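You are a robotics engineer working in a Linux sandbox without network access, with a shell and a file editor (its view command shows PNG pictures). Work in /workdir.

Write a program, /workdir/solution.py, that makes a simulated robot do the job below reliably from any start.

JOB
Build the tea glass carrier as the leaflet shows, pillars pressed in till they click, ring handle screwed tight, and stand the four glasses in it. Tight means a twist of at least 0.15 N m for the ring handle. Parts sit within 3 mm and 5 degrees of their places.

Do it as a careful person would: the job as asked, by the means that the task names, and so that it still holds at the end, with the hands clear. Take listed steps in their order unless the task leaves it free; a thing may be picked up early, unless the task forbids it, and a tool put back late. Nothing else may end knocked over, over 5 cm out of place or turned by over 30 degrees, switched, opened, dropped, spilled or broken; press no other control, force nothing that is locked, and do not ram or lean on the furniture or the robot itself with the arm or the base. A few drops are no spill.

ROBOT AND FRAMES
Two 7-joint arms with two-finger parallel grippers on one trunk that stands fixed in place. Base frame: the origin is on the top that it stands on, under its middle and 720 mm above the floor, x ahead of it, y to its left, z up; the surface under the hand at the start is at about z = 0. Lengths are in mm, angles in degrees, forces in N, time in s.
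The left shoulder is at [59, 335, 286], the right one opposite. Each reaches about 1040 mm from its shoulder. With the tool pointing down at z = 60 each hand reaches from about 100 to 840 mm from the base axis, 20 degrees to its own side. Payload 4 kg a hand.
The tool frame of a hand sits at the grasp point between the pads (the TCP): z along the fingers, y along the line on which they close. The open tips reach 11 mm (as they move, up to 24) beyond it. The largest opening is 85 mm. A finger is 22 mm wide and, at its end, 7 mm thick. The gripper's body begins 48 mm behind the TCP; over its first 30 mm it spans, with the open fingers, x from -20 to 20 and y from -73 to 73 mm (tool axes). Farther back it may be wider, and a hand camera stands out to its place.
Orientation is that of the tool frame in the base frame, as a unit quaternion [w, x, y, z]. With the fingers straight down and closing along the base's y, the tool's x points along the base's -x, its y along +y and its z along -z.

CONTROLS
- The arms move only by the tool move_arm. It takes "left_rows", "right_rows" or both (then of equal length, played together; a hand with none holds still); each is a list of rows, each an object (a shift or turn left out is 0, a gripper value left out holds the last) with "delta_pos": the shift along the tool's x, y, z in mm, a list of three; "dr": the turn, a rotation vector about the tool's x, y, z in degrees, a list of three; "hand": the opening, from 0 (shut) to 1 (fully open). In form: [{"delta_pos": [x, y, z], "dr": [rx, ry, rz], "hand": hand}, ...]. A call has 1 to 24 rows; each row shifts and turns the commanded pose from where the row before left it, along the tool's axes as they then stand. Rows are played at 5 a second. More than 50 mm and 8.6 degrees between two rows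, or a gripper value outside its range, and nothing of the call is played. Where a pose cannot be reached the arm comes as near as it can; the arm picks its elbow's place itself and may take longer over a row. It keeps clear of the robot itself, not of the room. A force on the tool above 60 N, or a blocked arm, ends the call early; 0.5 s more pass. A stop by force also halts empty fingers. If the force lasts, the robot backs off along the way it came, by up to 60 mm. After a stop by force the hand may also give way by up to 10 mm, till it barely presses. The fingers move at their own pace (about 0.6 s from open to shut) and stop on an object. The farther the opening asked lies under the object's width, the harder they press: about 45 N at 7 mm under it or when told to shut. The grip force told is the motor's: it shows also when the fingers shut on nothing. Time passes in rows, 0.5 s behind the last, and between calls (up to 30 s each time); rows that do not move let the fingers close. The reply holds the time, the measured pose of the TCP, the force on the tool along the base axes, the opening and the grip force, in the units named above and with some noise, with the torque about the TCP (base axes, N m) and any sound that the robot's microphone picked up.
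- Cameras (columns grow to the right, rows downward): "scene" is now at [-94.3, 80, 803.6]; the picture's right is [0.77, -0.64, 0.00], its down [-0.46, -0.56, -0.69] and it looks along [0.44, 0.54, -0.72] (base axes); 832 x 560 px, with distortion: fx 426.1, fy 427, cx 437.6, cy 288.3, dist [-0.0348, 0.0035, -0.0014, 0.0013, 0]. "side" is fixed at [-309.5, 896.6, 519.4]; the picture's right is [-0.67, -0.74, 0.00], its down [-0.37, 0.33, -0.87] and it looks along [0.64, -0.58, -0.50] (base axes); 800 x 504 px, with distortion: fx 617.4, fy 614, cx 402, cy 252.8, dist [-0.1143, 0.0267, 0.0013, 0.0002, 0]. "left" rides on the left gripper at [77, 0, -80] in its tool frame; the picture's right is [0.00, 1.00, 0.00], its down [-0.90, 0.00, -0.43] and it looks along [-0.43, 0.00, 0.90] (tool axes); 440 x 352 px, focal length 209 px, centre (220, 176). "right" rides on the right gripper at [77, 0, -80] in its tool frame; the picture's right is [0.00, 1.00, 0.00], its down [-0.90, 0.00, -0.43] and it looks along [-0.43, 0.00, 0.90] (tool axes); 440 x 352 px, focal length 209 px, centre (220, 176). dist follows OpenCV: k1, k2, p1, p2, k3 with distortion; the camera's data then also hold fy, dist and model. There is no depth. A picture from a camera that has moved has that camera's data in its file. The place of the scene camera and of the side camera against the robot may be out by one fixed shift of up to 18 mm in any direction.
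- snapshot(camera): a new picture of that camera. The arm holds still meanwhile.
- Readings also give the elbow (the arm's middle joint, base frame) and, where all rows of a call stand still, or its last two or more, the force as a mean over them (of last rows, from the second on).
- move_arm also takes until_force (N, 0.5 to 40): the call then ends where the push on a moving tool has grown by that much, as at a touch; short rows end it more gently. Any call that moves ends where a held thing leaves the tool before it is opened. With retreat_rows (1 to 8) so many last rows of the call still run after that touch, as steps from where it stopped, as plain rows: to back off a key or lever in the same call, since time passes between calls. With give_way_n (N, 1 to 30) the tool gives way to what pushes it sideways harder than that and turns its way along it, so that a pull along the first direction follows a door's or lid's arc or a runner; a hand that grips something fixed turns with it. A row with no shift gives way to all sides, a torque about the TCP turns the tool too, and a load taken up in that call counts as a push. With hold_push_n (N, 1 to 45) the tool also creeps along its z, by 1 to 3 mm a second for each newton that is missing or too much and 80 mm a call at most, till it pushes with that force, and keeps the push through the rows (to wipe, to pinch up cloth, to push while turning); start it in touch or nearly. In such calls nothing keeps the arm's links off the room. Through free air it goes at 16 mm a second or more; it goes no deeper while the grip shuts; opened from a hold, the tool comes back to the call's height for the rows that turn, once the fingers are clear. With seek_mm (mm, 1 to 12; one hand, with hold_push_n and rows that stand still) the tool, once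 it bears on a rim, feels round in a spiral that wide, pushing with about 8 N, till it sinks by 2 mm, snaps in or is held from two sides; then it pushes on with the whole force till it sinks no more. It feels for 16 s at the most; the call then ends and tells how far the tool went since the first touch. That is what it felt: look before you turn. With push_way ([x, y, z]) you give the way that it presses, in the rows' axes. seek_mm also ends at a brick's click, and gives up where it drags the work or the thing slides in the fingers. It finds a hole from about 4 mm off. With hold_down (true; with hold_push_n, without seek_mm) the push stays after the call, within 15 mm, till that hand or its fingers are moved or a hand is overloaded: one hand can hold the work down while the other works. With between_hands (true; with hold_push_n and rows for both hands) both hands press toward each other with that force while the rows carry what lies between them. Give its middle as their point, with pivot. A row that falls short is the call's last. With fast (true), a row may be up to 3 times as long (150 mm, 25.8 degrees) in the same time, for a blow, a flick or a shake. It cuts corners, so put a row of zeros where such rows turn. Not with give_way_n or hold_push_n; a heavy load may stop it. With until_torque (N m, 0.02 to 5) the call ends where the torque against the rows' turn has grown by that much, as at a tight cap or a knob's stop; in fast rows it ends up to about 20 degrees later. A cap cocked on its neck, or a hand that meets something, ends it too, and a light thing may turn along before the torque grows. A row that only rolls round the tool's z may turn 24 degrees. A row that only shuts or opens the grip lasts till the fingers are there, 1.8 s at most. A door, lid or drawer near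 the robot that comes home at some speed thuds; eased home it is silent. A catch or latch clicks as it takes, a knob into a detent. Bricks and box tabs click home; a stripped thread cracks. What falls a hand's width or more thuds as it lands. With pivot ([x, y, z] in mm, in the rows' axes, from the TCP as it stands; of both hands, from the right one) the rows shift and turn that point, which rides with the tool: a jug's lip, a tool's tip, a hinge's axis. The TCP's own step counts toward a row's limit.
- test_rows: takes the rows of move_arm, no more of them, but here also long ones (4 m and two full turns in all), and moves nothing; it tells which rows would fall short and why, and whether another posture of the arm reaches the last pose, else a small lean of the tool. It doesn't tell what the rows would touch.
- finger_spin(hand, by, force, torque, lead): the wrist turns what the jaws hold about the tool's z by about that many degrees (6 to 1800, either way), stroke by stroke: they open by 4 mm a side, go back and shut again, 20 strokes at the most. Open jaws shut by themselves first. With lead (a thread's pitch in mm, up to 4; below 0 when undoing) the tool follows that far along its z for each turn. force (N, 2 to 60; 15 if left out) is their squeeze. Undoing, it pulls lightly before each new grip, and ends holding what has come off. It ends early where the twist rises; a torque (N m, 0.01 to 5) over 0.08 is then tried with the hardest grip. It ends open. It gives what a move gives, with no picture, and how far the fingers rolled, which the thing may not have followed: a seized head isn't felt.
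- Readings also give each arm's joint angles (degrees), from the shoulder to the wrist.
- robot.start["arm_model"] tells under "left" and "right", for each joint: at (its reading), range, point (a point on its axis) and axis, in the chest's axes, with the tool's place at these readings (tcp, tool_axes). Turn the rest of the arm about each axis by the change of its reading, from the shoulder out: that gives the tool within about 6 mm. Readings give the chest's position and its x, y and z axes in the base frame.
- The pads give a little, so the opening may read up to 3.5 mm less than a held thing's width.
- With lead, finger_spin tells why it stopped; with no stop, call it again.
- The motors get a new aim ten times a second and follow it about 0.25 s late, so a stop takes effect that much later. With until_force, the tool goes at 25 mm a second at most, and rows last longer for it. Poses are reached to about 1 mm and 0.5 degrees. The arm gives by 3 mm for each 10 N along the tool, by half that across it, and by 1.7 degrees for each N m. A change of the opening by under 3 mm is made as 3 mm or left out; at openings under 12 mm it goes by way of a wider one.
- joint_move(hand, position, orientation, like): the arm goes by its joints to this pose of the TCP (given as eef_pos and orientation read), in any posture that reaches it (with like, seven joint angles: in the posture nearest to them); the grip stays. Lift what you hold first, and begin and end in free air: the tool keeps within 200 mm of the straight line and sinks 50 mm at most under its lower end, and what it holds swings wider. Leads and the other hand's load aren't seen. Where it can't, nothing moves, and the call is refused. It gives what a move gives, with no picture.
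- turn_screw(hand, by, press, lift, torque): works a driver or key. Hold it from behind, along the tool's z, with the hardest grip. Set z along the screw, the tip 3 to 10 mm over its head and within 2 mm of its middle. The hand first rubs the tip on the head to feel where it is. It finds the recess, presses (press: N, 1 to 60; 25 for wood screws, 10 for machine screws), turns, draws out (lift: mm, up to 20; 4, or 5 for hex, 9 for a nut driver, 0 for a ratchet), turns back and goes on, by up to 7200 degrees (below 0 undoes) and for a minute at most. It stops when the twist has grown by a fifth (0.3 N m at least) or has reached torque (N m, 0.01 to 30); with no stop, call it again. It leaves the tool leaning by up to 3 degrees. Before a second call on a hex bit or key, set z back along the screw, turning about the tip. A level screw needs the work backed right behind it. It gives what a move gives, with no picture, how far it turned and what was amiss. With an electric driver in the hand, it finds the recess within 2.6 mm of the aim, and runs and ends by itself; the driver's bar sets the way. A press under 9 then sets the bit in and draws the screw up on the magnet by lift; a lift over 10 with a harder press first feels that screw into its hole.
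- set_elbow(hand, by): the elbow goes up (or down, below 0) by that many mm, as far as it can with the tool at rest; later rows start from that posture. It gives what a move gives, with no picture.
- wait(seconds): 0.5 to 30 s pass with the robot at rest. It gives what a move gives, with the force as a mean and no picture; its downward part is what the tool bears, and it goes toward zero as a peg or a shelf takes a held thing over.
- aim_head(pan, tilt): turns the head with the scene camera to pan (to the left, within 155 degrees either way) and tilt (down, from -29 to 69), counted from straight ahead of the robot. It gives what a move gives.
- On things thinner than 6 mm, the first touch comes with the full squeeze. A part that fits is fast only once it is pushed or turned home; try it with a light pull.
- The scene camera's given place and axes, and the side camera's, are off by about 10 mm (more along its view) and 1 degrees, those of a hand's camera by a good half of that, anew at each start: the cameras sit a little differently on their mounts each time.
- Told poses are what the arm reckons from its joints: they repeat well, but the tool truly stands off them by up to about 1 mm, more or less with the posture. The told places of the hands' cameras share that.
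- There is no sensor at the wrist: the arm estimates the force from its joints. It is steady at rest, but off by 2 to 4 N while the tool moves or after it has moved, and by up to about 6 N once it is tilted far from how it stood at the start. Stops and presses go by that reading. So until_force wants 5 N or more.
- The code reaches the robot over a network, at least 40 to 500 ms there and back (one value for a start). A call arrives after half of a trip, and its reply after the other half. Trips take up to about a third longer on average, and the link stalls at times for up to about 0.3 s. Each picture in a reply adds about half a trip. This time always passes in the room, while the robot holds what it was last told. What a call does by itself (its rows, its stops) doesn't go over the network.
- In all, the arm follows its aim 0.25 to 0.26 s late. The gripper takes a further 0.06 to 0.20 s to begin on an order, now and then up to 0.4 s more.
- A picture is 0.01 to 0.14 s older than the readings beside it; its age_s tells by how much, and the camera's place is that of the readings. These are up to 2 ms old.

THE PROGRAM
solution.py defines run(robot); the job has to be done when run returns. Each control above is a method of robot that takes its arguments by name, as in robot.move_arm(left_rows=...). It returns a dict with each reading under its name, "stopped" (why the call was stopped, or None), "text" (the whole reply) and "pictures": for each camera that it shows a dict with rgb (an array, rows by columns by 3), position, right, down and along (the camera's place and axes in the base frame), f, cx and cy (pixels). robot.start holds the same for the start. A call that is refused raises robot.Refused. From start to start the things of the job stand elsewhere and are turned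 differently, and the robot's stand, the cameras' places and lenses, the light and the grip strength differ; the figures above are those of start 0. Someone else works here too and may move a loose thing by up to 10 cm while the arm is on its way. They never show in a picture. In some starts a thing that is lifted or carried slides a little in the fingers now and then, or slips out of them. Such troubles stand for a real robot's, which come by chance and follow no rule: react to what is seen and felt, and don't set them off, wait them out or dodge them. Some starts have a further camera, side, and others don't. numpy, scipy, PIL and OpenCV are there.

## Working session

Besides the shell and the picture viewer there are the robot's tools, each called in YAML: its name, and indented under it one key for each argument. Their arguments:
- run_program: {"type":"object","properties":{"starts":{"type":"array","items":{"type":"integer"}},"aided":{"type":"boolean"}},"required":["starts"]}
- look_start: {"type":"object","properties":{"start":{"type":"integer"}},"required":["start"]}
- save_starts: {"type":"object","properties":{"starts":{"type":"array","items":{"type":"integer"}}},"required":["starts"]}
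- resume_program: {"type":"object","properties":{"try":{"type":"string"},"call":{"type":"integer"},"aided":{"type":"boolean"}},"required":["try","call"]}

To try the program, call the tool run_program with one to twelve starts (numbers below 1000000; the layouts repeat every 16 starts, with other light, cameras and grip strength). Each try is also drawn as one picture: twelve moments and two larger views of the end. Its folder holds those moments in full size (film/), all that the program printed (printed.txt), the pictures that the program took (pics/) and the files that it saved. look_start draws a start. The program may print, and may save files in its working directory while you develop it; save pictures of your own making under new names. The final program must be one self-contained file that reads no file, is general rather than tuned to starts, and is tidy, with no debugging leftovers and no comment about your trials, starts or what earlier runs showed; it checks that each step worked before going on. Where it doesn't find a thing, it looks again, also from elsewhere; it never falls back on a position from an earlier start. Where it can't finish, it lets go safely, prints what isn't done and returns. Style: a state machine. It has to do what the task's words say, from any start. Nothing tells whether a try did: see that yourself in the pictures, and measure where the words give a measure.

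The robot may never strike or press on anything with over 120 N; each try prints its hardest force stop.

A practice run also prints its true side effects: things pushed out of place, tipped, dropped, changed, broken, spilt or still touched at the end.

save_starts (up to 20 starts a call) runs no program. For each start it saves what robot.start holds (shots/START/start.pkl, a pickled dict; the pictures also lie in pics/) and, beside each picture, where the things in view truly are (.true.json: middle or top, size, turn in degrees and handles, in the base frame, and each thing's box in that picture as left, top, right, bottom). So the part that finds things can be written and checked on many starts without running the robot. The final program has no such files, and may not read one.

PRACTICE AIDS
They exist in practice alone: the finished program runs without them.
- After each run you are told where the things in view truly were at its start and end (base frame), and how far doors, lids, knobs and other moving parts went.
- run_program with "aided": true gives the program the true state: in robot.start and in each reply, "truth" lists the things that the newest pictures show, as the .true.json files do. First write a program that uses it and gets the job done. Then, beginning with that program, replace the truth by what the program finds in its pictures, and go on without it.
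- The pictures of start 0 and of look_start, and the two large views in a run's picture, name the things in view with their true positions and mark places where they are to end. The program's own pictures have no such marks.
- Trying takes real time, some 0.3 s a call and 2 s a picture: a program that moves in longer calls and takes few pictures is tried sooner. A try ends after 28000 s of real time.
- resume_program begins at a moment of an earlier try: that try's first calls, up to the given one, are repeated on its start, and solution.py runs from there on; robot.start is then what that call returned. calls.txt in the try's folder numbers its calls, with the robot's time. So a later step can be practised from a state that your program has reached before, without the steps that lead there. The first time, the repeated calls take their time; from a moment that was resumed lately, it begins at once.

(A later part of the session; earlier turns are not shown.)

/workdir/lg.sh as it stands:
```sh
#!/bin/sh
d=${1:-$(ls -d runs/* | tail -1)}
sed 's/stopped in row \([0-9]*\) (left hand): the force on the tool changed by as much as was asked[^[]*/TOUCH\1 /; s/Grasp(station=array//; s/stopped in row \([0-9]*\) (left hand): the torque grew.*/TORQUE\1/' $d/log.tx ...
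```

View /workdir/v/abc.png

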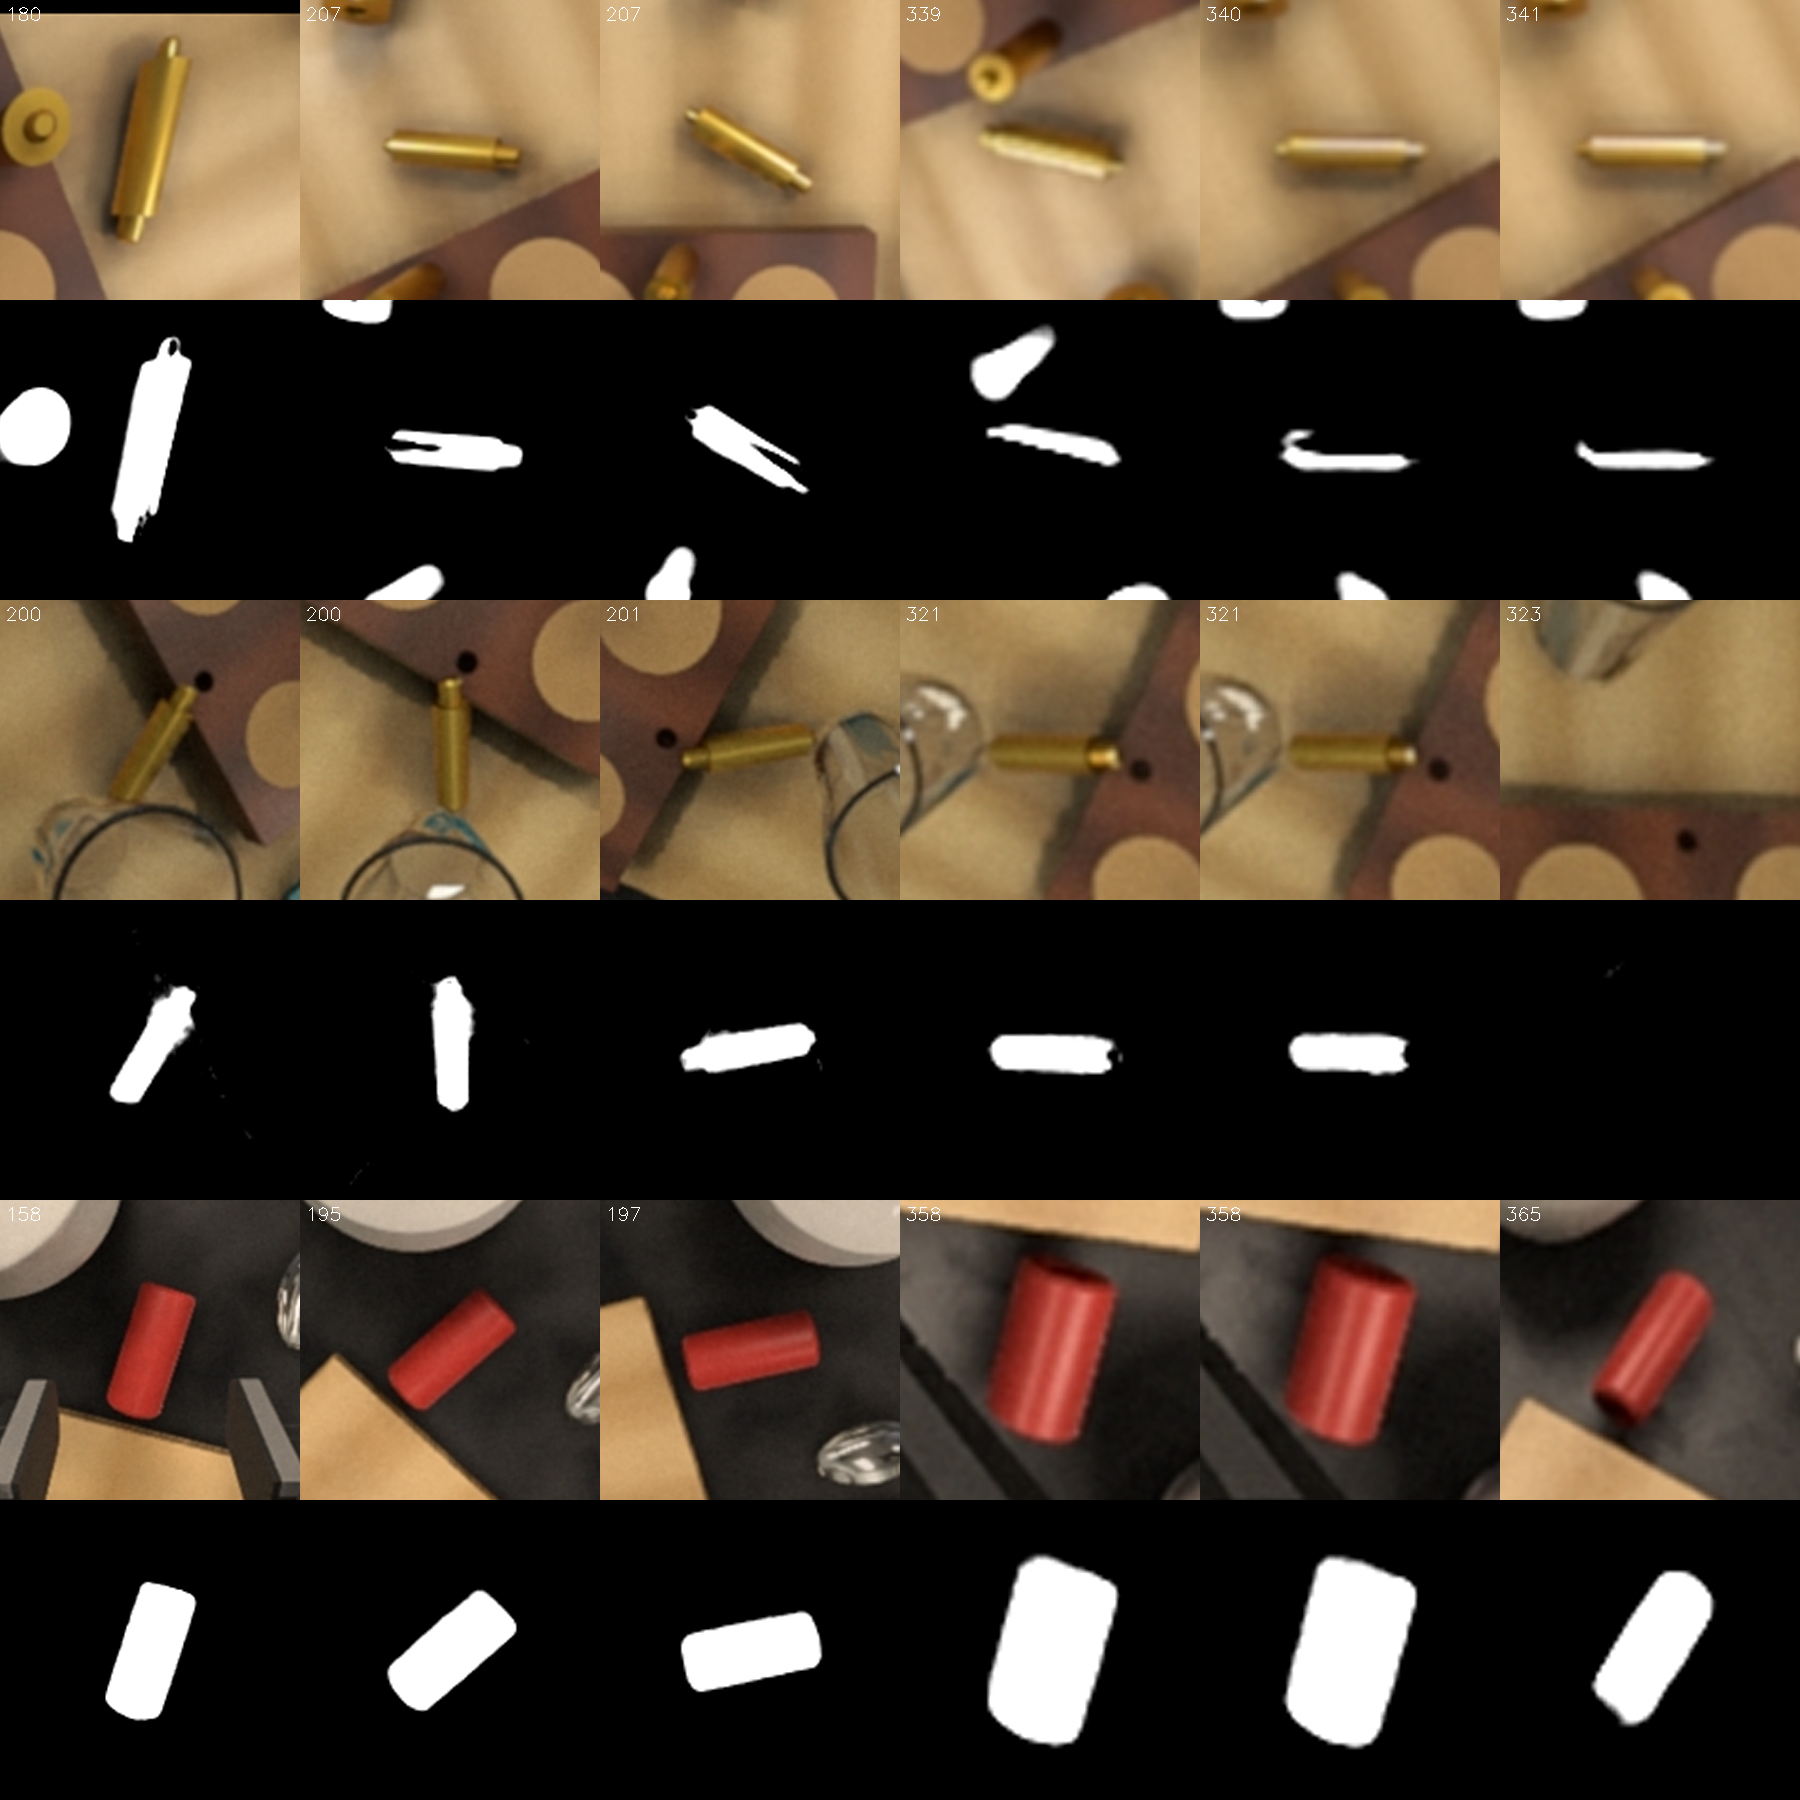

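```bash
cd /workdir && for r in 83 84 85 86 87; do echo "#### $r"; ./lg.sh runs/023_start$r | sed -n '/DROPPED pillar/,$p' | grep -a -E -A1 "^refit pillar|^seated\? pillar|Setback|^held pillar|^plan|cost|^lower|^press" | grep -a -v -E "^--|^==|^board|^base|^plate" | cut -c1-150 | head -${N:-64}; done
```

```text
#### 83
Setback: dropped on purpose.
seated? pillar 4 [-0.55  0.44 -0.  ] tilt 0.9 score 0.30
seated? pillar 4 [-0.36  0.21  1.37] tilt 0.8 score 0.67
seated? pillar 5 [1.41 1.36 1.3 ] tilt 1.5 score -0.04
seated? pillar 5 [-0.66  1.4   1.04] tilt 1.3 score -0.05
UNWIND [ 138.1  -19.2  107.3  112.5   25.9   77.5 -161.4]
refit pillar [217.49   2.06  40.5 ] d [ 0.23  0.52 -0.  ] tilt 0.0 sup 0.90 n 21 score 0.75
      v63 true-est [-0.5 -0.1  0.5] tilt 0/0.0
MOUNT cost 0.27486227112271255
plan MOUNT ([ 0.,  0., 12.]), width=14, depth=10.5, yaw=30, lean=0, bank=0)
refit pillar [217.97   2.42  40.5 ] d [0.48 0.35 0.  ] tilt 0.0 sup 0.83 n 54 score 0.77
      v64 true-est [-1.  -0.4  0.5] tilt 0/0.0
refit pillar [218.15   2.35  40.5 ] d [ 0.18 -0.06 -0.  ] tilt 0.0 sup 0.79 n 97 score 0.71
      v65 true-est [-1.2 -0.4  0.5] tilt 0/0.0
held pillar [ 0.1  0.  26.1] [ 0.08 -0.06  0.06 -0.01 -0.14  0.  ] 0.79 [-0.18 -0.04  0.68 -0.05 -1.03 -0.  ] 0.91 n 34 14.0
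      v66 true-est [-0.7 -1.2 -0.1] tilt 0/0.3 moved 0.2
held pillar [ 0.18 -0.06 26.16] [ 0.11 -0.02  0.06  0.02 -0.09 -0.  ] 0.58 [-0.13 -0.06  1.08  0.01 -0.94  0.  ] 0.88 n 34 14.0
      v67 true-est [-0.2 -1.1  0.8] tilt 0/1.0 moved 1.2
held pillar [-0.02 -0.06 27.18] [-0.18 -0.06 -0.08  0.04  0.11  0.  ] 0.79 [-0.52 -0.2   0.12  0.05  1.15  0.  ] 0.91 n 34 14.0
      v68 true-est [-0.7 -1.3  2. ] tilt 1/0.4 moved 0.3
lower [0.06 0.57 0.35] [1.  0.  0.5] TOUCH4 []
press [493.7 176.1  74.6] [-3.3  1.4 13.4] None [': snap']
seated? pillar 1 [-0.04  0.5   0.04] tilt 0.4 score 0.78
Setback: no pillar is in sight.
seated? pillar 4 [-0.4   0.44  0.14] tilt 0.9 score 0.26
seated? pillar 4 [-0.27  0.28  1.03] tilt 0.7 score 0.67
seated? pillar 4 [ 0.13 -0.    0.64] tilt 0.7 score 0.51
seated? pillar 5 [-0.51  0.71  0.66] tilt 0.8 score -0.05
seated? pillar 5 [-0.36  0.45  0.22] tilt 0.7 score 0.26
Setback: no pillar is in sight.
seated? pillar 4 [-0.18 -0.01  1.21] tilt 0.2 score 0.63
seated? pillar 4 [-0.05  0.04  1.22] tilt 0.5 score 0.57
seated? pillar 5 [-0.63  1.85  1.82] tilt 1.5 score 0.00
seated? pillar 5 [-0.56  0.47 -0.02] tilt 1.2 score 0.27
Setback: a pose is out of reach.
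seated? pillar 4 [-0.06  0.16  0.6 ] tilt 1.1 score 0.67
seated? pillar 4 [-0.42  0.1  -0.33] tilt 0.4 score 0.54
seated? pillar 5 [-0.75  1.92  2.16] tilt 1.8 score 0.00
seated? pillar 5 [-0.25  0.73  0.74] tilt 0.8 score 0.29
refit pillar [428.49 111.53  48.5 ] d [-0.18 -0.24 -0.  ] tilt 0.0 sup 0.59 n 27 score 0.45
      v153 true-est [ 0.5 -0.5  0.5] tilt 0/0.0
MOUNT cost 1.1635630592053232
plan MOUNT ([ 0.,  0., 12.]), width=14, depth=10.5, yaw=225, lean=0, bank=0)
refit pillar [428.93 111.51  48.5 ] d [ 0.44 -0.02 -0.  ] tilt 0.0 sup 0.69 n 62 score 0.46
      v154 true-est [ 0.1 -0.5  0.5] tilt 0/0.0
refit pillar [428.91 111.38  48.5 ] d [-0.02 -0.13 -0.  ] tilt 0.0 sup 0.75 n 103 score 0.64
      v155 true-est [ 0.1 -0.4  0.5] tilt 0/0.0
held pillar [-0.11 -0.   25.9 ] [0. 0. 0. 0. 0. 0.] 0.00 [ 2.79 -0.01  4.05 -0.    0.    0.  ] 0.42 n 40 14.0
      v156 true-est [-2.4 -4.7  4.3] tilt 22/0.5 moved 4.9
Setback: the carrier is not where it was.
held pillar [ 2.68 -0.01 29.95] [0. 0. 0. 0. 0. 0.] 0.00 [ 1.27 -0.02  1.77 -0.01  0.69  0.  ] 0.29 n 34 14.0
      v157 true-est [-2.2 -5.   4.2] tilt 29/0.3 moved 0.0
held pillar [ 2.68 -0.01 29.95] [-0.02 -0.   -0.01 -0.    0.01  0.  ] 0.00 [-4.36 -0.   -1.45 -0.03 -8.41 -0.  ] 0.65 n 26 14.0
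      v158 true-est [0.8 0.  1.4] tilt 10/8.0 moved 8.8
held pillar [-1.68 -0.01 28.5 ] [-0.06  0.03 -0.   -0.01 -0.11 -0.  ] 0.68 [-0.37  0.05  0.03 -0.01 -0.86 -0.  ] 0.76 n 25 13.6
      v159 true-est [ 0.3 -0.4  2.1] tilt 3/0.3 moved 0.1
lower [-0.09  0.06  2.34] [-1.5 -2.3 -0.6] TOUCH6 []
refit pillar [430.42 112.33  48.5 ] d [1.51 0.95 0.  ] tilt 0.0 sup 0.79 n 19 score 0.74
      v160 true-est [-0.4  0.7  0.5] tilt 6/0.0
MOUNT cost 0.9621528054370004
plan MOUNT ([ 0.,  0., 12.]), width=14, depth=10.5, yaw=120, lean=0, bank=0)
refit pillar [430.13 112.61  48.5 ] d [-0.29  0.27  0.  ] tilt 0.0 sup 0.54 n 54 score 0.50
      v161 true-est [-0.1  0.4  0.5] tilt 6/0.0
refit pillar [429.85 113.56  48.5 ] d [-0.28  0.95  0.  ] tilt 0.0 sup 0.53 n 99 score 0.60
#### 84
Setback: dropped on purpose.
seated? pillar 4 [ 0.   -0.29  0.29] tilt 0.7 score 0.61
seated? pillar 4 [-0.09  0.06  1.27] tilt 0.7 score 0.68
seated? pillar 4 [-0.23  0.24  0.49] tilt 1.1 score 0.55
seated? pillar 5 [0.26 1.45 1.57] tilt 1.2 score -0.06
Setback: no pillar is in sight.
seated? pillar 4 [ 0.21 -0.23 -0.52] tilt 1.9 score 0.55
seated? pillar 4 [0.78 0.09 1.48] tilt 0.6 score 0.68
seated? pillar 4 [-0.17  0.05 -0.06] tilt 2.3 score 0.49
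seated? pillar 5 [0.72 1.32 1.36] tilt 1.1 score 0.00
refit pillar [255.52  99.13  40.5 ] d [1.51 4.16 0.  ] tilt 0.0 sup 0.85 n 33 score 0.75
      v82 true-est [-0.5 -4.1  9.5] tilt 0/0.0
MOUNT cost 1.0273686866802674
plan MOUNT ([ 0.,  0., 12.]), width=14, depth=10.5, yaw=225, lean=0, bank=0)
refit pillar [255.55  99.12  40.5 ] d [ 0.03 -0.01  0.  ] tilt 0.0 sup 0.44 n 68 score 0.09
      v83 true-est [-0.5 -4.1  9.5] tilt 0/0.0
Setback: the pillar is not where it was.
seated? pillar 4 [-0.14 -0.11  0.15] tilt 1.2 score 0.66
seated? pillar 4 [-0.08  0.21 -0.01] tilt 1.6 score 0.68
seated? pillar 4 [ 0.13  0.01 -0.22] tilt 1.4 score 0.64
seated? pillar 5 [-0.35  1.79  1.84] tilt 1.4 score 0.00
elbow 352 509.9 [-0.97 -1.16  0.19] [106.1  57.2 134.1 135.3 -32.7  67.1  42.8]
refit pillar [253.08  97.24  40.5 ] d [0.79 4.55 0.  ] tilt 0.0 sup 0.85 n 33 score 0.74
      v99 true-est [ 1.9 -2.2  9.5] tilt 0/0.0
MOUNT cost 0.8699302283791435
plan MOUNT ([ 0.,  0., 12.]), width=14, depth=10.5, yaw=135, lean=0, bank=0)
elbow 95 679.0 [-0.2  0.   0. ] [ 95.8  20.1  57.9 128.1 -25.1  43.6  24.3]
refit pillar [253.05  97.29  40.5 ] d [-0.03  0.05  0.  ] tilt 0.0 sup 0.86 n 66 score 0.75
      v100 true-est [ 1.9 -2.3  9.5] tilt 0/0.0
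refit pillar [252.6   97.48  40.5 ] d [-0.45  0.19  0.  ] tilt 0.0 sup 0.77 n 109 score 0.61
      v101 true-est [ 2.4 -2.5  9.5] tilt 0/0.0
held pillar [-0.18  0.   25.8 ] [-0.05  0.   -0.01  0.   -0.03 -0.  ] 0.21 [-0.57  0.15 -3.04 -0.06  2.18  0.  ] 0.50 n 34 14.0
      v102 true-est [ 1.9 -4.   8.8] tilt 1/0.3 moved 0.1
held pillar [-0.23  0.   25.78] [-0.01 -0.03  0.    0.   -0.02 -0.  ] 0.20 [-0.68  0.26 -3.61 -0.03  1.6   0.  ] 0.55 n 31 14.0
      v103 true-est [ 1.7 -4.4  5. ] tilt 0/1.5 moved 4.0
held pillar [-0.86  0.26 22.19] [ 0.09  0.06  0.01  0.01  0.04 -0.  ] 0.44 [ 1.25  0.26 -1.28  0.    0.53 -0.  ] 0.63 n 30 14.0
      v104 true-est [ 1.8 -4.1  5.3] tilt 2/0.5 moved 0.1
lower [ 0.07 -0.41  3.92] [0.4 0.  2.6] TOUCH4 []
press [430.1 288.   74.5] [-3.5  0.1 19.8] None []
press [430.5 287.2  72.2] [-4.6 -0.6 31.3] None []
press [428.7 289.8  87.8] [ 0.2 -1.4  0.9] None []
press [428.8 289.4  82. ] [ 0.7 -1.2  1.3] None []
press [428.7 290.3  77.7] [ 0.3 -0.7  1.1] None []
pressed 5.2 -17.20271596832127
seated? pillar 1 [-0.44  0.83  0.53] tilt 0.7 score -0.10
Setback: the pillar does not show in its place.
seated? pillar 4 [ 0.27 -0.54  0.65] tilt 0.8 score 0.63
seated? pillar 4 [-0.56 -0.28 -0.07] tilt 0.6 score 0.64
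seated? pillar 4 [ 0.1   0.62 -1.23] tilt 1.0 score 0.56
seated? pillar 4 [0.63 1.44 2.55] tilt 1.3 score -0.06
seated? pillar 5 [0.4  1.72 2.32] tilt 1.6 score -0.07
UNWIND [ 129.    18.6   83.6  133.8   27.5   36.6 -129. ]
Setback: a pose is out of reach.
seated? pillar 4 [-0.   -0.    0.61] tilt 1.5 score 0.63
seated? pillar 4 [ 0.12 -0.11  0.55] tilt 1.4 score 0.67
seated? pillar 4 [-0.06  0.2   1.39] tilt 0.5 score 0.63
seated? pillar 5 [-0.87  1.63  1.98] tilt 1.5 score -0.05
elbow 160 691.0 [ 0.73  0.06 -0.01] [ -5.6 -16.4  66.8 132.7  -6.2  67.9  72.9]
refit pillar [417.63 319.73  24.97] d [0.12 0.59 2.58] tilt 112.9 sup 0.71 n 175 score 0.67
      v128 true-est [ 0.4  0.3 -1. ] tilt 112/112.9
MOUNT cost 100.0
LAY cost 100.0
MOUNT cost 100.0
Setback: the hand finds no way to the pillar.
#### 85
Setback: dropped on purpose.
seated? pillar 4 [0.   0.06 0.57] tilt 0.6 score 0.63
seated? pillar 4 [0.09 0.2  0.29] tilt 0.9 score 0.62
seated? pillar 4 [-0.1   0.02 -0.86] tilt 0.9 score 0.57
seated? pillar 5 [-0.06  1.52  1.4 ] tilt 1.1 score -0.04
refit pillar [316.04 104.22  21.5 ] d [0.12 0.15 0.99] tilt 102.2 sup 0.71 n 209 score 0.20
      v69 true-est [ 0.1 -0.1 -0.5] tilt 100/101.4
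Setback: the pillar is not where it was.
seated? pillar 4 [0.23 0.14 0.96] tilt 1.3 score 0.53
seated? pillar 4 [0.16 0.21 0.27] tilt 1.1 score 0.65
seated? pillar 4 [-0.08  0.09  0.72] tilt 1.3 score 0.61
seated? pillar 5 [0.59 1.89 1.5 ] tilt 1.5 score 0.00
refit pillar [315.82 104.41  20.33] d [0.04 0.41 0.25] tilt 101.6 sup 0.81 n 192 score 0.51
      v87 true-est [ 0.2 -0.4 -0.3] tilt 100/101.6
MOUNT cost 100.0
LAY cost 8.34944997022159
plan LAY ([0., 0., 0.]), width=14, depth=8, yaw=180, lean=-10, bank=14)
refit pillar [315.7  104.55  19.95] d [-0.12  0.14 -0.38] tilt 100.9 sup 0.75 n 257 score 0.51
      v88 true-est [ 0.3 -0.6  0. ] tilt 100/100.9
refit pillar [315.66 104.54  19.69] d [-0.04 -0.01 -0.27] tilt 100.3 sup 0.75 n 325 score 0.50
      v89 true-est [ 0.3 -0.5  0.3] tilt 100/100.3
held pillar [ 5.91  0.   20.79] [-0.35  0.02 -0.1   0.   -0.05 -0.  ] 0.84 [-0.74  0.05  0.23  0.   -1.   -0.04] 0.95 n 42 13.9
      v90 true-est [ 0.  -0.  -0.2] tilt 91/90.0 moved 0.4
lower [ 0.31 -0.29  3.23] [-1.3  0.5  1.2] TOUCH6 []
refit pillar [423.74  50.59  13.86] d [-5.42  3.86 -2.14] tilt 84.3 sup 0.54 n 188 score 0.27
      v93 true-est [-0.7 -0.6  2.1] tilt 90/84.3
MOUNT cost 5.773071792519881
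plan MOUNT ([ 0.,  0., 10.]), width=14, depth=8, yaw=0, lean=45, bank=0)
refit pillar [423.19  49.84  15.84] d [-0.54 -0.75  1.98] tilt 89.1 sup 0.81 n 258 score 0.16
      v94 true-est [-0.7 -0.6  2.1] tilt 90/84.3
Setback: the pillar is not where it was.
seated? pillar 4 [-0.05 -0.05  0.65] tilt 0.8 score 0.57
seated? pillar 4 [0.21 0.26 0.78] tilt 2.0 score 0.64
seated? pillar 4 [-0.05 -0.39  0.3 ] tilt 1.4 score 0.64
seated? pillar 5 [-0.11  1.87  1.86] tilt 1.4 score 0.00
refit pillar [423.27  50.26  16.55] d [0.12 0.15 0.8 ] tilt 91.0 sup 0.82 n 204 score 0.54
      v112 true-est [-0.3 -0.3 -0.6] tilt 90/91.0
MOUNT cost 2.9905068796412744
plan MOUNT ([ 0.,  0., 10.]), width=14, depth=8, yaw=0, lean=50, bank=0)
elbow 89 508.3 [-0.29  0.07  0.04] [  81.2   57.6   29.5   84.    19.    69.9 -129.3]
refit pillar [423.29  50.27  16.55] d [ 0.02  0.01 -0.  ] tilt 90.8 sup 0.77 n 281 score 0.31
      v113 true-est [-0.3 -0.3 -0.5] tilt 90/90.8
refit pillar [423.37  50.3   16.32] d [ 0.08  0.02 -0.23] tilt 90.4 sup 0.76 n 347 score 0.43
      v114 true-est [-0.4 -0.3 -0.3] tilt 90/90.4
held pillar [-0.7   0.   27.37] [-0.09 -0.04  0.02  0.   -0.03 -0.  ] 0.37 [-1.35 -0.09  1.44 -0.01 -1.21  0.01] 0.49 n 53 13.7
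      v115 true-est [-0.7 -0.4  0.5] tilt 0/0.2 moved 0.1
held pillar [-0.79 -0.04 27.39] [-0.18 -0.04 -0.04 -0.01 -0.03  0.01] 0.40 [ 0.24 -0.12 -2.47  0.02  0.33 -0.02] 0.54 n 52 13.7
      v116 true-est [-0.3  0.2  0.2] tilt 0/0.2 moved 0.1
lower [ 0.52 -0.43  0.81] [ 1.1 -0.1  2.7] TOUCH4 []
press [445.4 298.5  68.2] [ 0.9  1.3 18.9] None [': snap']
seated? pillar 1 [-0.17  0.02 -0.04] tilt 0.7 score 0.73
MOUNT cost 1.2483730761427843
plan MOUNT ([40.,  0., -3.]), width=33.5, depth=7.0, yaw=180.0, lean=-8, bank=0)
refit plate [249.02 225.55  24.99] d [ 0.07 -0.13 -0.01] tilt 0.0 sup 0.82 n 315 score 0.73
Setback: dropped on purpose.
seated? pillar 4 [ 0.34 -0.14  0.79] tilt 0.6 score 0.64
seated? pillar 4 [-0.27  0.33  0.42] tilt 0.5 score 0.63
seated? pillar 4 [-0.6   0.4  -0.31] tilt 1.0 score 0.53
seated? pillar 4 [ 0.13 -0.31  0.73] tilt 0.5 score 0.61
seated? plate 5 [0.82 0.35 0.17] tilt 0.6 score 0.01
MOUNT cost 1.561492282784596
plan MOUNT ([40.,  0., -3.]), width=33.5, depth=7.0, yaw=180.0, lean=-8, bank=0)
refit plate [249.04 228.39  24.99] d [ 0.12  0.   -0.01] tilt 0.0 sup 0.81 n 314 score 0.74
lower [-0.54 -0.01  0.13] [-0.7 -1.5  4.5] None []
#### 86
Setback: dropped on purpose.
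seated? pillar 5 [ 0.68 -1.68  0.62] tilt 1.4 score -0.04
seated? pillar 5 [-1.76  0.72  0.76] tilt 1.5 score -0.04
seated? pillar 5 [-2.15  0.18  2.29] tilt 1.1 score 0.00
seated? pillar 5 [-0.08 -2.04  2.2 ] tilt 1.7 score 0.01
MOUNT cost 0.6081987952697057
refit pillar [271.97 101.59  40.5 ] d [-0.64 -0.19 -0.  ] tilt 0.0 sup 1.00 n 27 score 0.76
      v51 true-est [0.  0.4 0.5] tilt 0/0.0
MOUNT cost 0.5270419808526627
plan MOUNT ([ 0.,  0., 12.]), width=14, depth=10.5, yaw=225, lean=0, bank=0)
refit pillar [272.04 101.84  40.5 ] d [ 0.07  0.25 -0.  ] tilt 0.0 sup 0.98 n 62 score 0.75
      v52 true-est [-0.   0.2  0.5] tilt 0/0.0
refit pillar [272.14 101.67  40.5 ] d [ 0.1  -0.17 -0.  ] tilt 0.0 sup 0.80 n 107 score 0.44
      v53 true-est [-0.1  0.3  0.5] tilt 0/0.0
held pillar [-0.29  0.   26.2 ] [ 0.25  0.11  0.1  -0.   -0.07 -0.  ] 0.76 [ 0.55  0.22  0.02 -0.01 -0.37 -0.  ] 0.80 n 35 14.1
      v54 true-est [ 0.1 -0.5  0.1] tilt 0/0.2 moved 0.3
held pillar [-0.03  0.11 26.29] [ 0.19  0.08  0.08 -0.01 -0.08 -0.  ] 0.89 [ 1.45  0.    0.21  0.04  2.73 -0.  ] 0.50 n 36 14.1
      v55 true-est [ 0.3  0.1 -0.3] tilt 0/0.2 moved 0.1
lower [-0.03  0.36  1.22] [0.3 0.8 2.3] TOUCH4 []
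press [429.2 210.8  74.7] [-3.9  2.4 16.4] None [': snap']
seated? pillar 1 [ 0.17  0.05 -0.3 ] tilt 0.4 score 0.63
MOUNT cost 1.321323987918746
refit pillar [216.86 156.76  40.5 ] d [-0.44  0.18  0.  ] tilt 0.0 sup 1.00 n 29 score 0.76
      v57 true-est [0.1 0.2 0.5] tilt 0/0.0
MOUNT cost 1.1203656467084542
plan MOUNT ([ 0.,  0., 12.]), width=14, depth=10.5, yaw=135, lean=-10, bank=0)
refit pillar [216.74 157.26  40.5 ] d [-0.12  0.5   0.  ] tilt 0.0 sup 0.92 n 71 score 0.72
      v58 true-est [ 0.3 -0.3  0.5] tilt 0/0.0
refit pillar [216.81 156.96  40.5 ] d [ 0.07 -0.31 -0.  ] tilt 0.0 sup 0.71 n 120 score 0.65
      v59 true-est [0.2 0.  0.5] tilt 0/0.0
held pillar [ 2.46 -0.   26.17] [-0.    0.03  0.01 -0.03 -0.03  0.01] 0.67 [-0.36  0.06 -0.52 -0.08  1.37  0.02] 0.62 n 47 14.1
      v60 true-est [ 0.4  0.  -0.3] tilt 0/0.1 moved 0.0
held pillar [ 2.45  0.03 26.18] [-0.15  0.03 -0.04 -0.04 -0.02  0.01] 0.67 [-0.62  0.08 -0.36 -0.12  0.76  0.02] 0.70 n 46 14.1
      v61 true-est [0.3 0.5 0.6] tilt 0/0.3 moved 0.2
lower [-0.49 -0.34  1.27] [0.6 1.6 0.6] TOUCH4 []
press [495.3 274.6  74.6] [-3.9  1.9 15.3] None [': snap']
seated? pillar 1 [-0.21  0.03 -0.04] tilt 0.1 score 0.69
refit pillar [217.2  101.89  40.5 ] d [ 0.3   1.42 -0.  ] tilt 0.0 sup 0.90 n 29 score 0.76
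      v63 true-est [-0.2  0.1  0.5] tilt 0/0.0
MOUNT cost 0.9547058800443744
plan MOUNT ([ 0.,  0., 12.]), width=14, depth=10.5, yaw=120, lean=0, bank=0)
refit pillar [217.06 102.07  40.5 ] d [-0.14  0.18 -0.  ] tilt 0.0 sup 0.94 n 64 score 0.75
      v64 true-est [-0.1 -0.1  0.5] tilt 0/0.0
refit pillar [216.88 102.22  40.5 ] d [-0.19  0.15 -0.  ] tilt 0.0 sup 0.86 n 109 score 0.66
      v65 true-est [ 0.1 -0.2  0.5] tilt 0/0.0
held pillar [-0.12  0.   26.8 ] [ 0.05  0.02  0.02 -0.02 -0.03  0.  ] 0.57 [ 0.29  0.09 -3.57 -0.01  3.76  0.  ] 0.71 n 35 14.1
      v66 true-est [ 0.3 -0.4  0.9] tilt 0/0.4 moved 0.1
held pillar [-0.07  0.02 26.82] [ 0.2   0.    0.08 -0.02 -0.04  0.  ] 0.89 [ 0.08 -0.05  0.61 -0.07  0.31  0.  ] 0.95 n 38 14.1
      v67 true-est [ 0.8  0.3 -0. ] tilt 0/0.2 moved 0.2
lower [-0.12  0.15  1.05] [-0.4  2.  -0.4] TOUCH4 []
press [364.8 274.9  75.1] [-4.7  3.4 16.7] None [': snap']
seated? pillar 1 [-0.05  0.07 -0.18] tilt 0.3 score 0.71
Setback: no pillar is in sight.
seated? pillar 4 [ 0.11 -0.09  1.27] tilt 2.0 score 0.62
seated? pillar 4 [-0.57  0.34 -1.19] tilt 0.4 score 0.55
seated? pillar 4 [-0.3  -0.05  1.86] tilt 0.5 score 0.66
seated? pillar 5 [-0.9   1.04  0.98] tilt 1.1 score -0.05
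UNWIND [-129.9  -21.3 -118.5  102.8  -20.3   67.9  -72.5]
refit pillar [403.65 169.05  16.9 ] d [-0.15 -0.19  0.28] tilt 89.5 sup 0.86 n 181 score 0.47
      v102 true-est [-0.7 -0.1 -0.9] tilt 90/89.5
MOUNT cost 100.0
LAY cost 100.0
MOUNT cost 100.0
Setback: the hand finds no way to the pillar.
#### 87
Setback: dropped on purpose.
seated? pillar 5 [1.65 1.09 1.21] tilt 1.4 score -0.04
seated? pillar 5 [-1.62  0.6   0.62] tilt 1.2 score -0.04
seated? pillar 5 [-2.12 -0.18  2.25] tilt 1.6 score 0.00
seated? pillar 5 [-0.02 -2.22  2.23] tilt 1.7 score 0.00
MOUNT cost 1.3585223613825435
refit pillar [216.94 106.43  40.5 ] d [-0.13  0.37 -0.  ] tilt 0.0 sup 0.96 n 27 score 0.76
      v35 true-est [0.1 0.6 0.5] tilt 0/0.0
MOUNT cost 0.8962740209821691
plan MOUNT ([ 0.,  0., 12.]), width=14, depth=10.5, yaw=225, lean=0, bank=0)
refit pillar [217.15 106.44  40.5 ] d [ 0.21  0.   -0.  ] tilt 0.0 sup 0.92 n 60 score 0.76
      v36 true-est [-0.2  0.6  0.5] tilt 0/0.0
refit pillar [217.12 106.23  40.5 ] d [-0.04 -0.2  -0.  ] tilt 0.0 sup 0.86 n 103 score 0.68
      v37 true-est [-0.1  0.8  0.5] tilt 0/0.0
held pillar [-0.01  0.   26.2 ] [-0.18  0.08 -0.06 -0.01 -0.02 -0.  ] 0.88 [-0.07  0.24 -0.46 -0.01 -0.37 -0.  ] 0.94 n 34 14.1
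      v38 true-est [ 0.3  0.6 -0.1] tilt 0/0.3 moved 0.2
held pillar [-0.2   0.08 26.14] [ 0.11  0.07  0.04 -0.02 -0.02 -0.  ] 0.82 [ 0.07  0.09  0.32 -0.02  0.02 -0.  ] 0.79 n 33 14.1
      v39 true-est [ 0.2  0.2 -0.2] tilt 0/0.3 moved 0.3
lower [-0.63 -0.39  0.99] [-1.4 -2.6  2. ] TOUCH4 []
press [429.  159.7  75.4] [-5.  -1.1 17.1] None []
press [429.1 160.1  74.6] [-7.8  0.5 28.3] None [': snap']
seated? pillar 1 [-0.06 -0.05 -0.25] tilt 0.6 score 0.68
MOUNT cost 0.5682801130639159
refit pillar [216.61  51.39  40.5 ] d [-0.85  0.64 -0.  ] tilt 0.0 sup 0.93 n 27 score 0.76
      v41 true-est [0.4 0.6 0.5] tilt 0/0.0
MOUNT cost 0.4750322356784016
plan MOUNT ([ 0.,  0., 12.]), width=14, depth=10.5, yaw=210, lean=0, bank=0)
refit pillar [216.92  51.24  40.5 ] d [ 0.3  -0.14 -0.  ] tilt 0.0 sup 0.93 n 60 score 0.74
      v42 true-est [0.1 0.8 0.5] tilt 0/0.0
refit pillar [217.02  51.26  40.5 ] d [ 0.1   0.01 -0.  ] tilt 0.0 sup 0.87 n 101 score 0.50
      v43 true-est [-0.   0.7  0.5] tilt 0/0.0
held pillar [ 0.2  0.  25.7] [ 0.03  0.15  0.03 -0.01 -0.07  0.  ] 0.49 [ 0.22  0.19  1.65 -0.09 -3.26 -0.  ] 0.71 n 31 14.1
      v44 true-est [0.1 0.1 0.4] tilt 0/0.3 moved 0.2
held pillar [ 0.23  0.15 25.73] [ 0.07  0.15  0.03 -0.02 -0.02  0.  ] 0.57 [ 0.01  0.15  1.92 -0.08 -2.41 -0.  ] 0.72 n 32 14.1
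      v45 true-est [-0.2  0.3  0.7] tilt 0/0.3 moved 0.1
lower [-0.28  0.16  6.8 ] [ 0.3 -2.2  1.1] TOUCH4 []
eased [-0.38  0.16  2.6 ]
press [365.2 224.2  74.9] [-3.4 -0.7 13.6] None []
press [364.9 224.1  73.8] [-5.8  0.8 27.1] None [': snap']
seated? pillar 1 [-0.11  0.1   0.03] tilt 0.0 score 0.78
MOUNT cost 0.35641709725988335
refit pillar [272.28  51.63  40.5 ] d [-1.43  0.96 -0.  ] tilt 0.0 sup 0.95 n 19 score 0.78
      v47 true-est [-0.3  0.4  0.5] tilt 0/0.0
MOUNT cost 0.3450288083130709
plan MOUNT ([ 0.,  0., 12.]), width=14, depth=10.5, yaw=195, lean=0, bank=0)
refit pillar [271.89  51.31  40.5 ] d [-0.39 -0.32  0.  ] tilt 0.0 sup 0.85 n 52 score 0.74
      v48 true-est [0.1 0.7 0.5] tilt 0/0.0
refit pillar [271.97  51.25  40.5 ] d [ 0.08 -0.06  0.  ] tilt 0.0 sup 0.91 n 95 score 0.74
      v49 true-est [0.  0.8 0.5] tilt 0/0.0
held pillar [-0.24 -0.   26.5 ] [-0.08  0.11 -0.03 -0.01 -0.   -0.  ] 0.91 [-0.1   0.22 -0.18 -0.02 -0.27 -0.  ] 0.97 n 32 14.1
      v50 true-est [-0.1 -0.2 -0.1] tilt 0/0.2 moved 0.1
held pillar [-0.32  0.11 26.47] [ 0.14  0.11  0.05 -0.   -0.02 -0.  ] 0.79 [ 0.24  0.21  0.5  -0.01  1.03  0.  ] 1.00 n 32 14.1
      v51 true-est [ 0.1  0.2 -0.6] tilt 0/0.2 moved 0.2
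lower [-0.02 -0.12  1.18] [ 0.5 -1.2 -0.2] TOUCH4 []
press [428.9 288.1  75.1] [-3.2 -0.7 13.6] None [': snap']
seated? pillar 1 [-0.11 -0.13  0.03] tilt 0.3 score 0.73
refit pillar [398.12 103.24  18.75] d [ 2.23 -6.41  0.83] tilt 90.7 sup 0.01 n 186 score 0.00
      v55 true-est [-49.9 -24.6  -1.9] tilt 90/90.6
Setback: the pillar is not where it was.
seated? pillar 4 [ 0.17 -0.2   0.46] tilt 1.6 score 0.61
seated? pillar 4 [0.16 0.14 1.42] tilt 1.3 score 0.67
seated? pillar 4 [ 0.37 -0.05  0.13] tilt 0.6 score 0.59
seated? pillar 5 [ 0.46 -1.39  0.49] tilt 1.3 score -0.04
refit pillar [346.23  84.14  16.09] d [-0.83 -0.07 -0.59] tilt 88.7 sup 0.81 n 185 score 0.40
```

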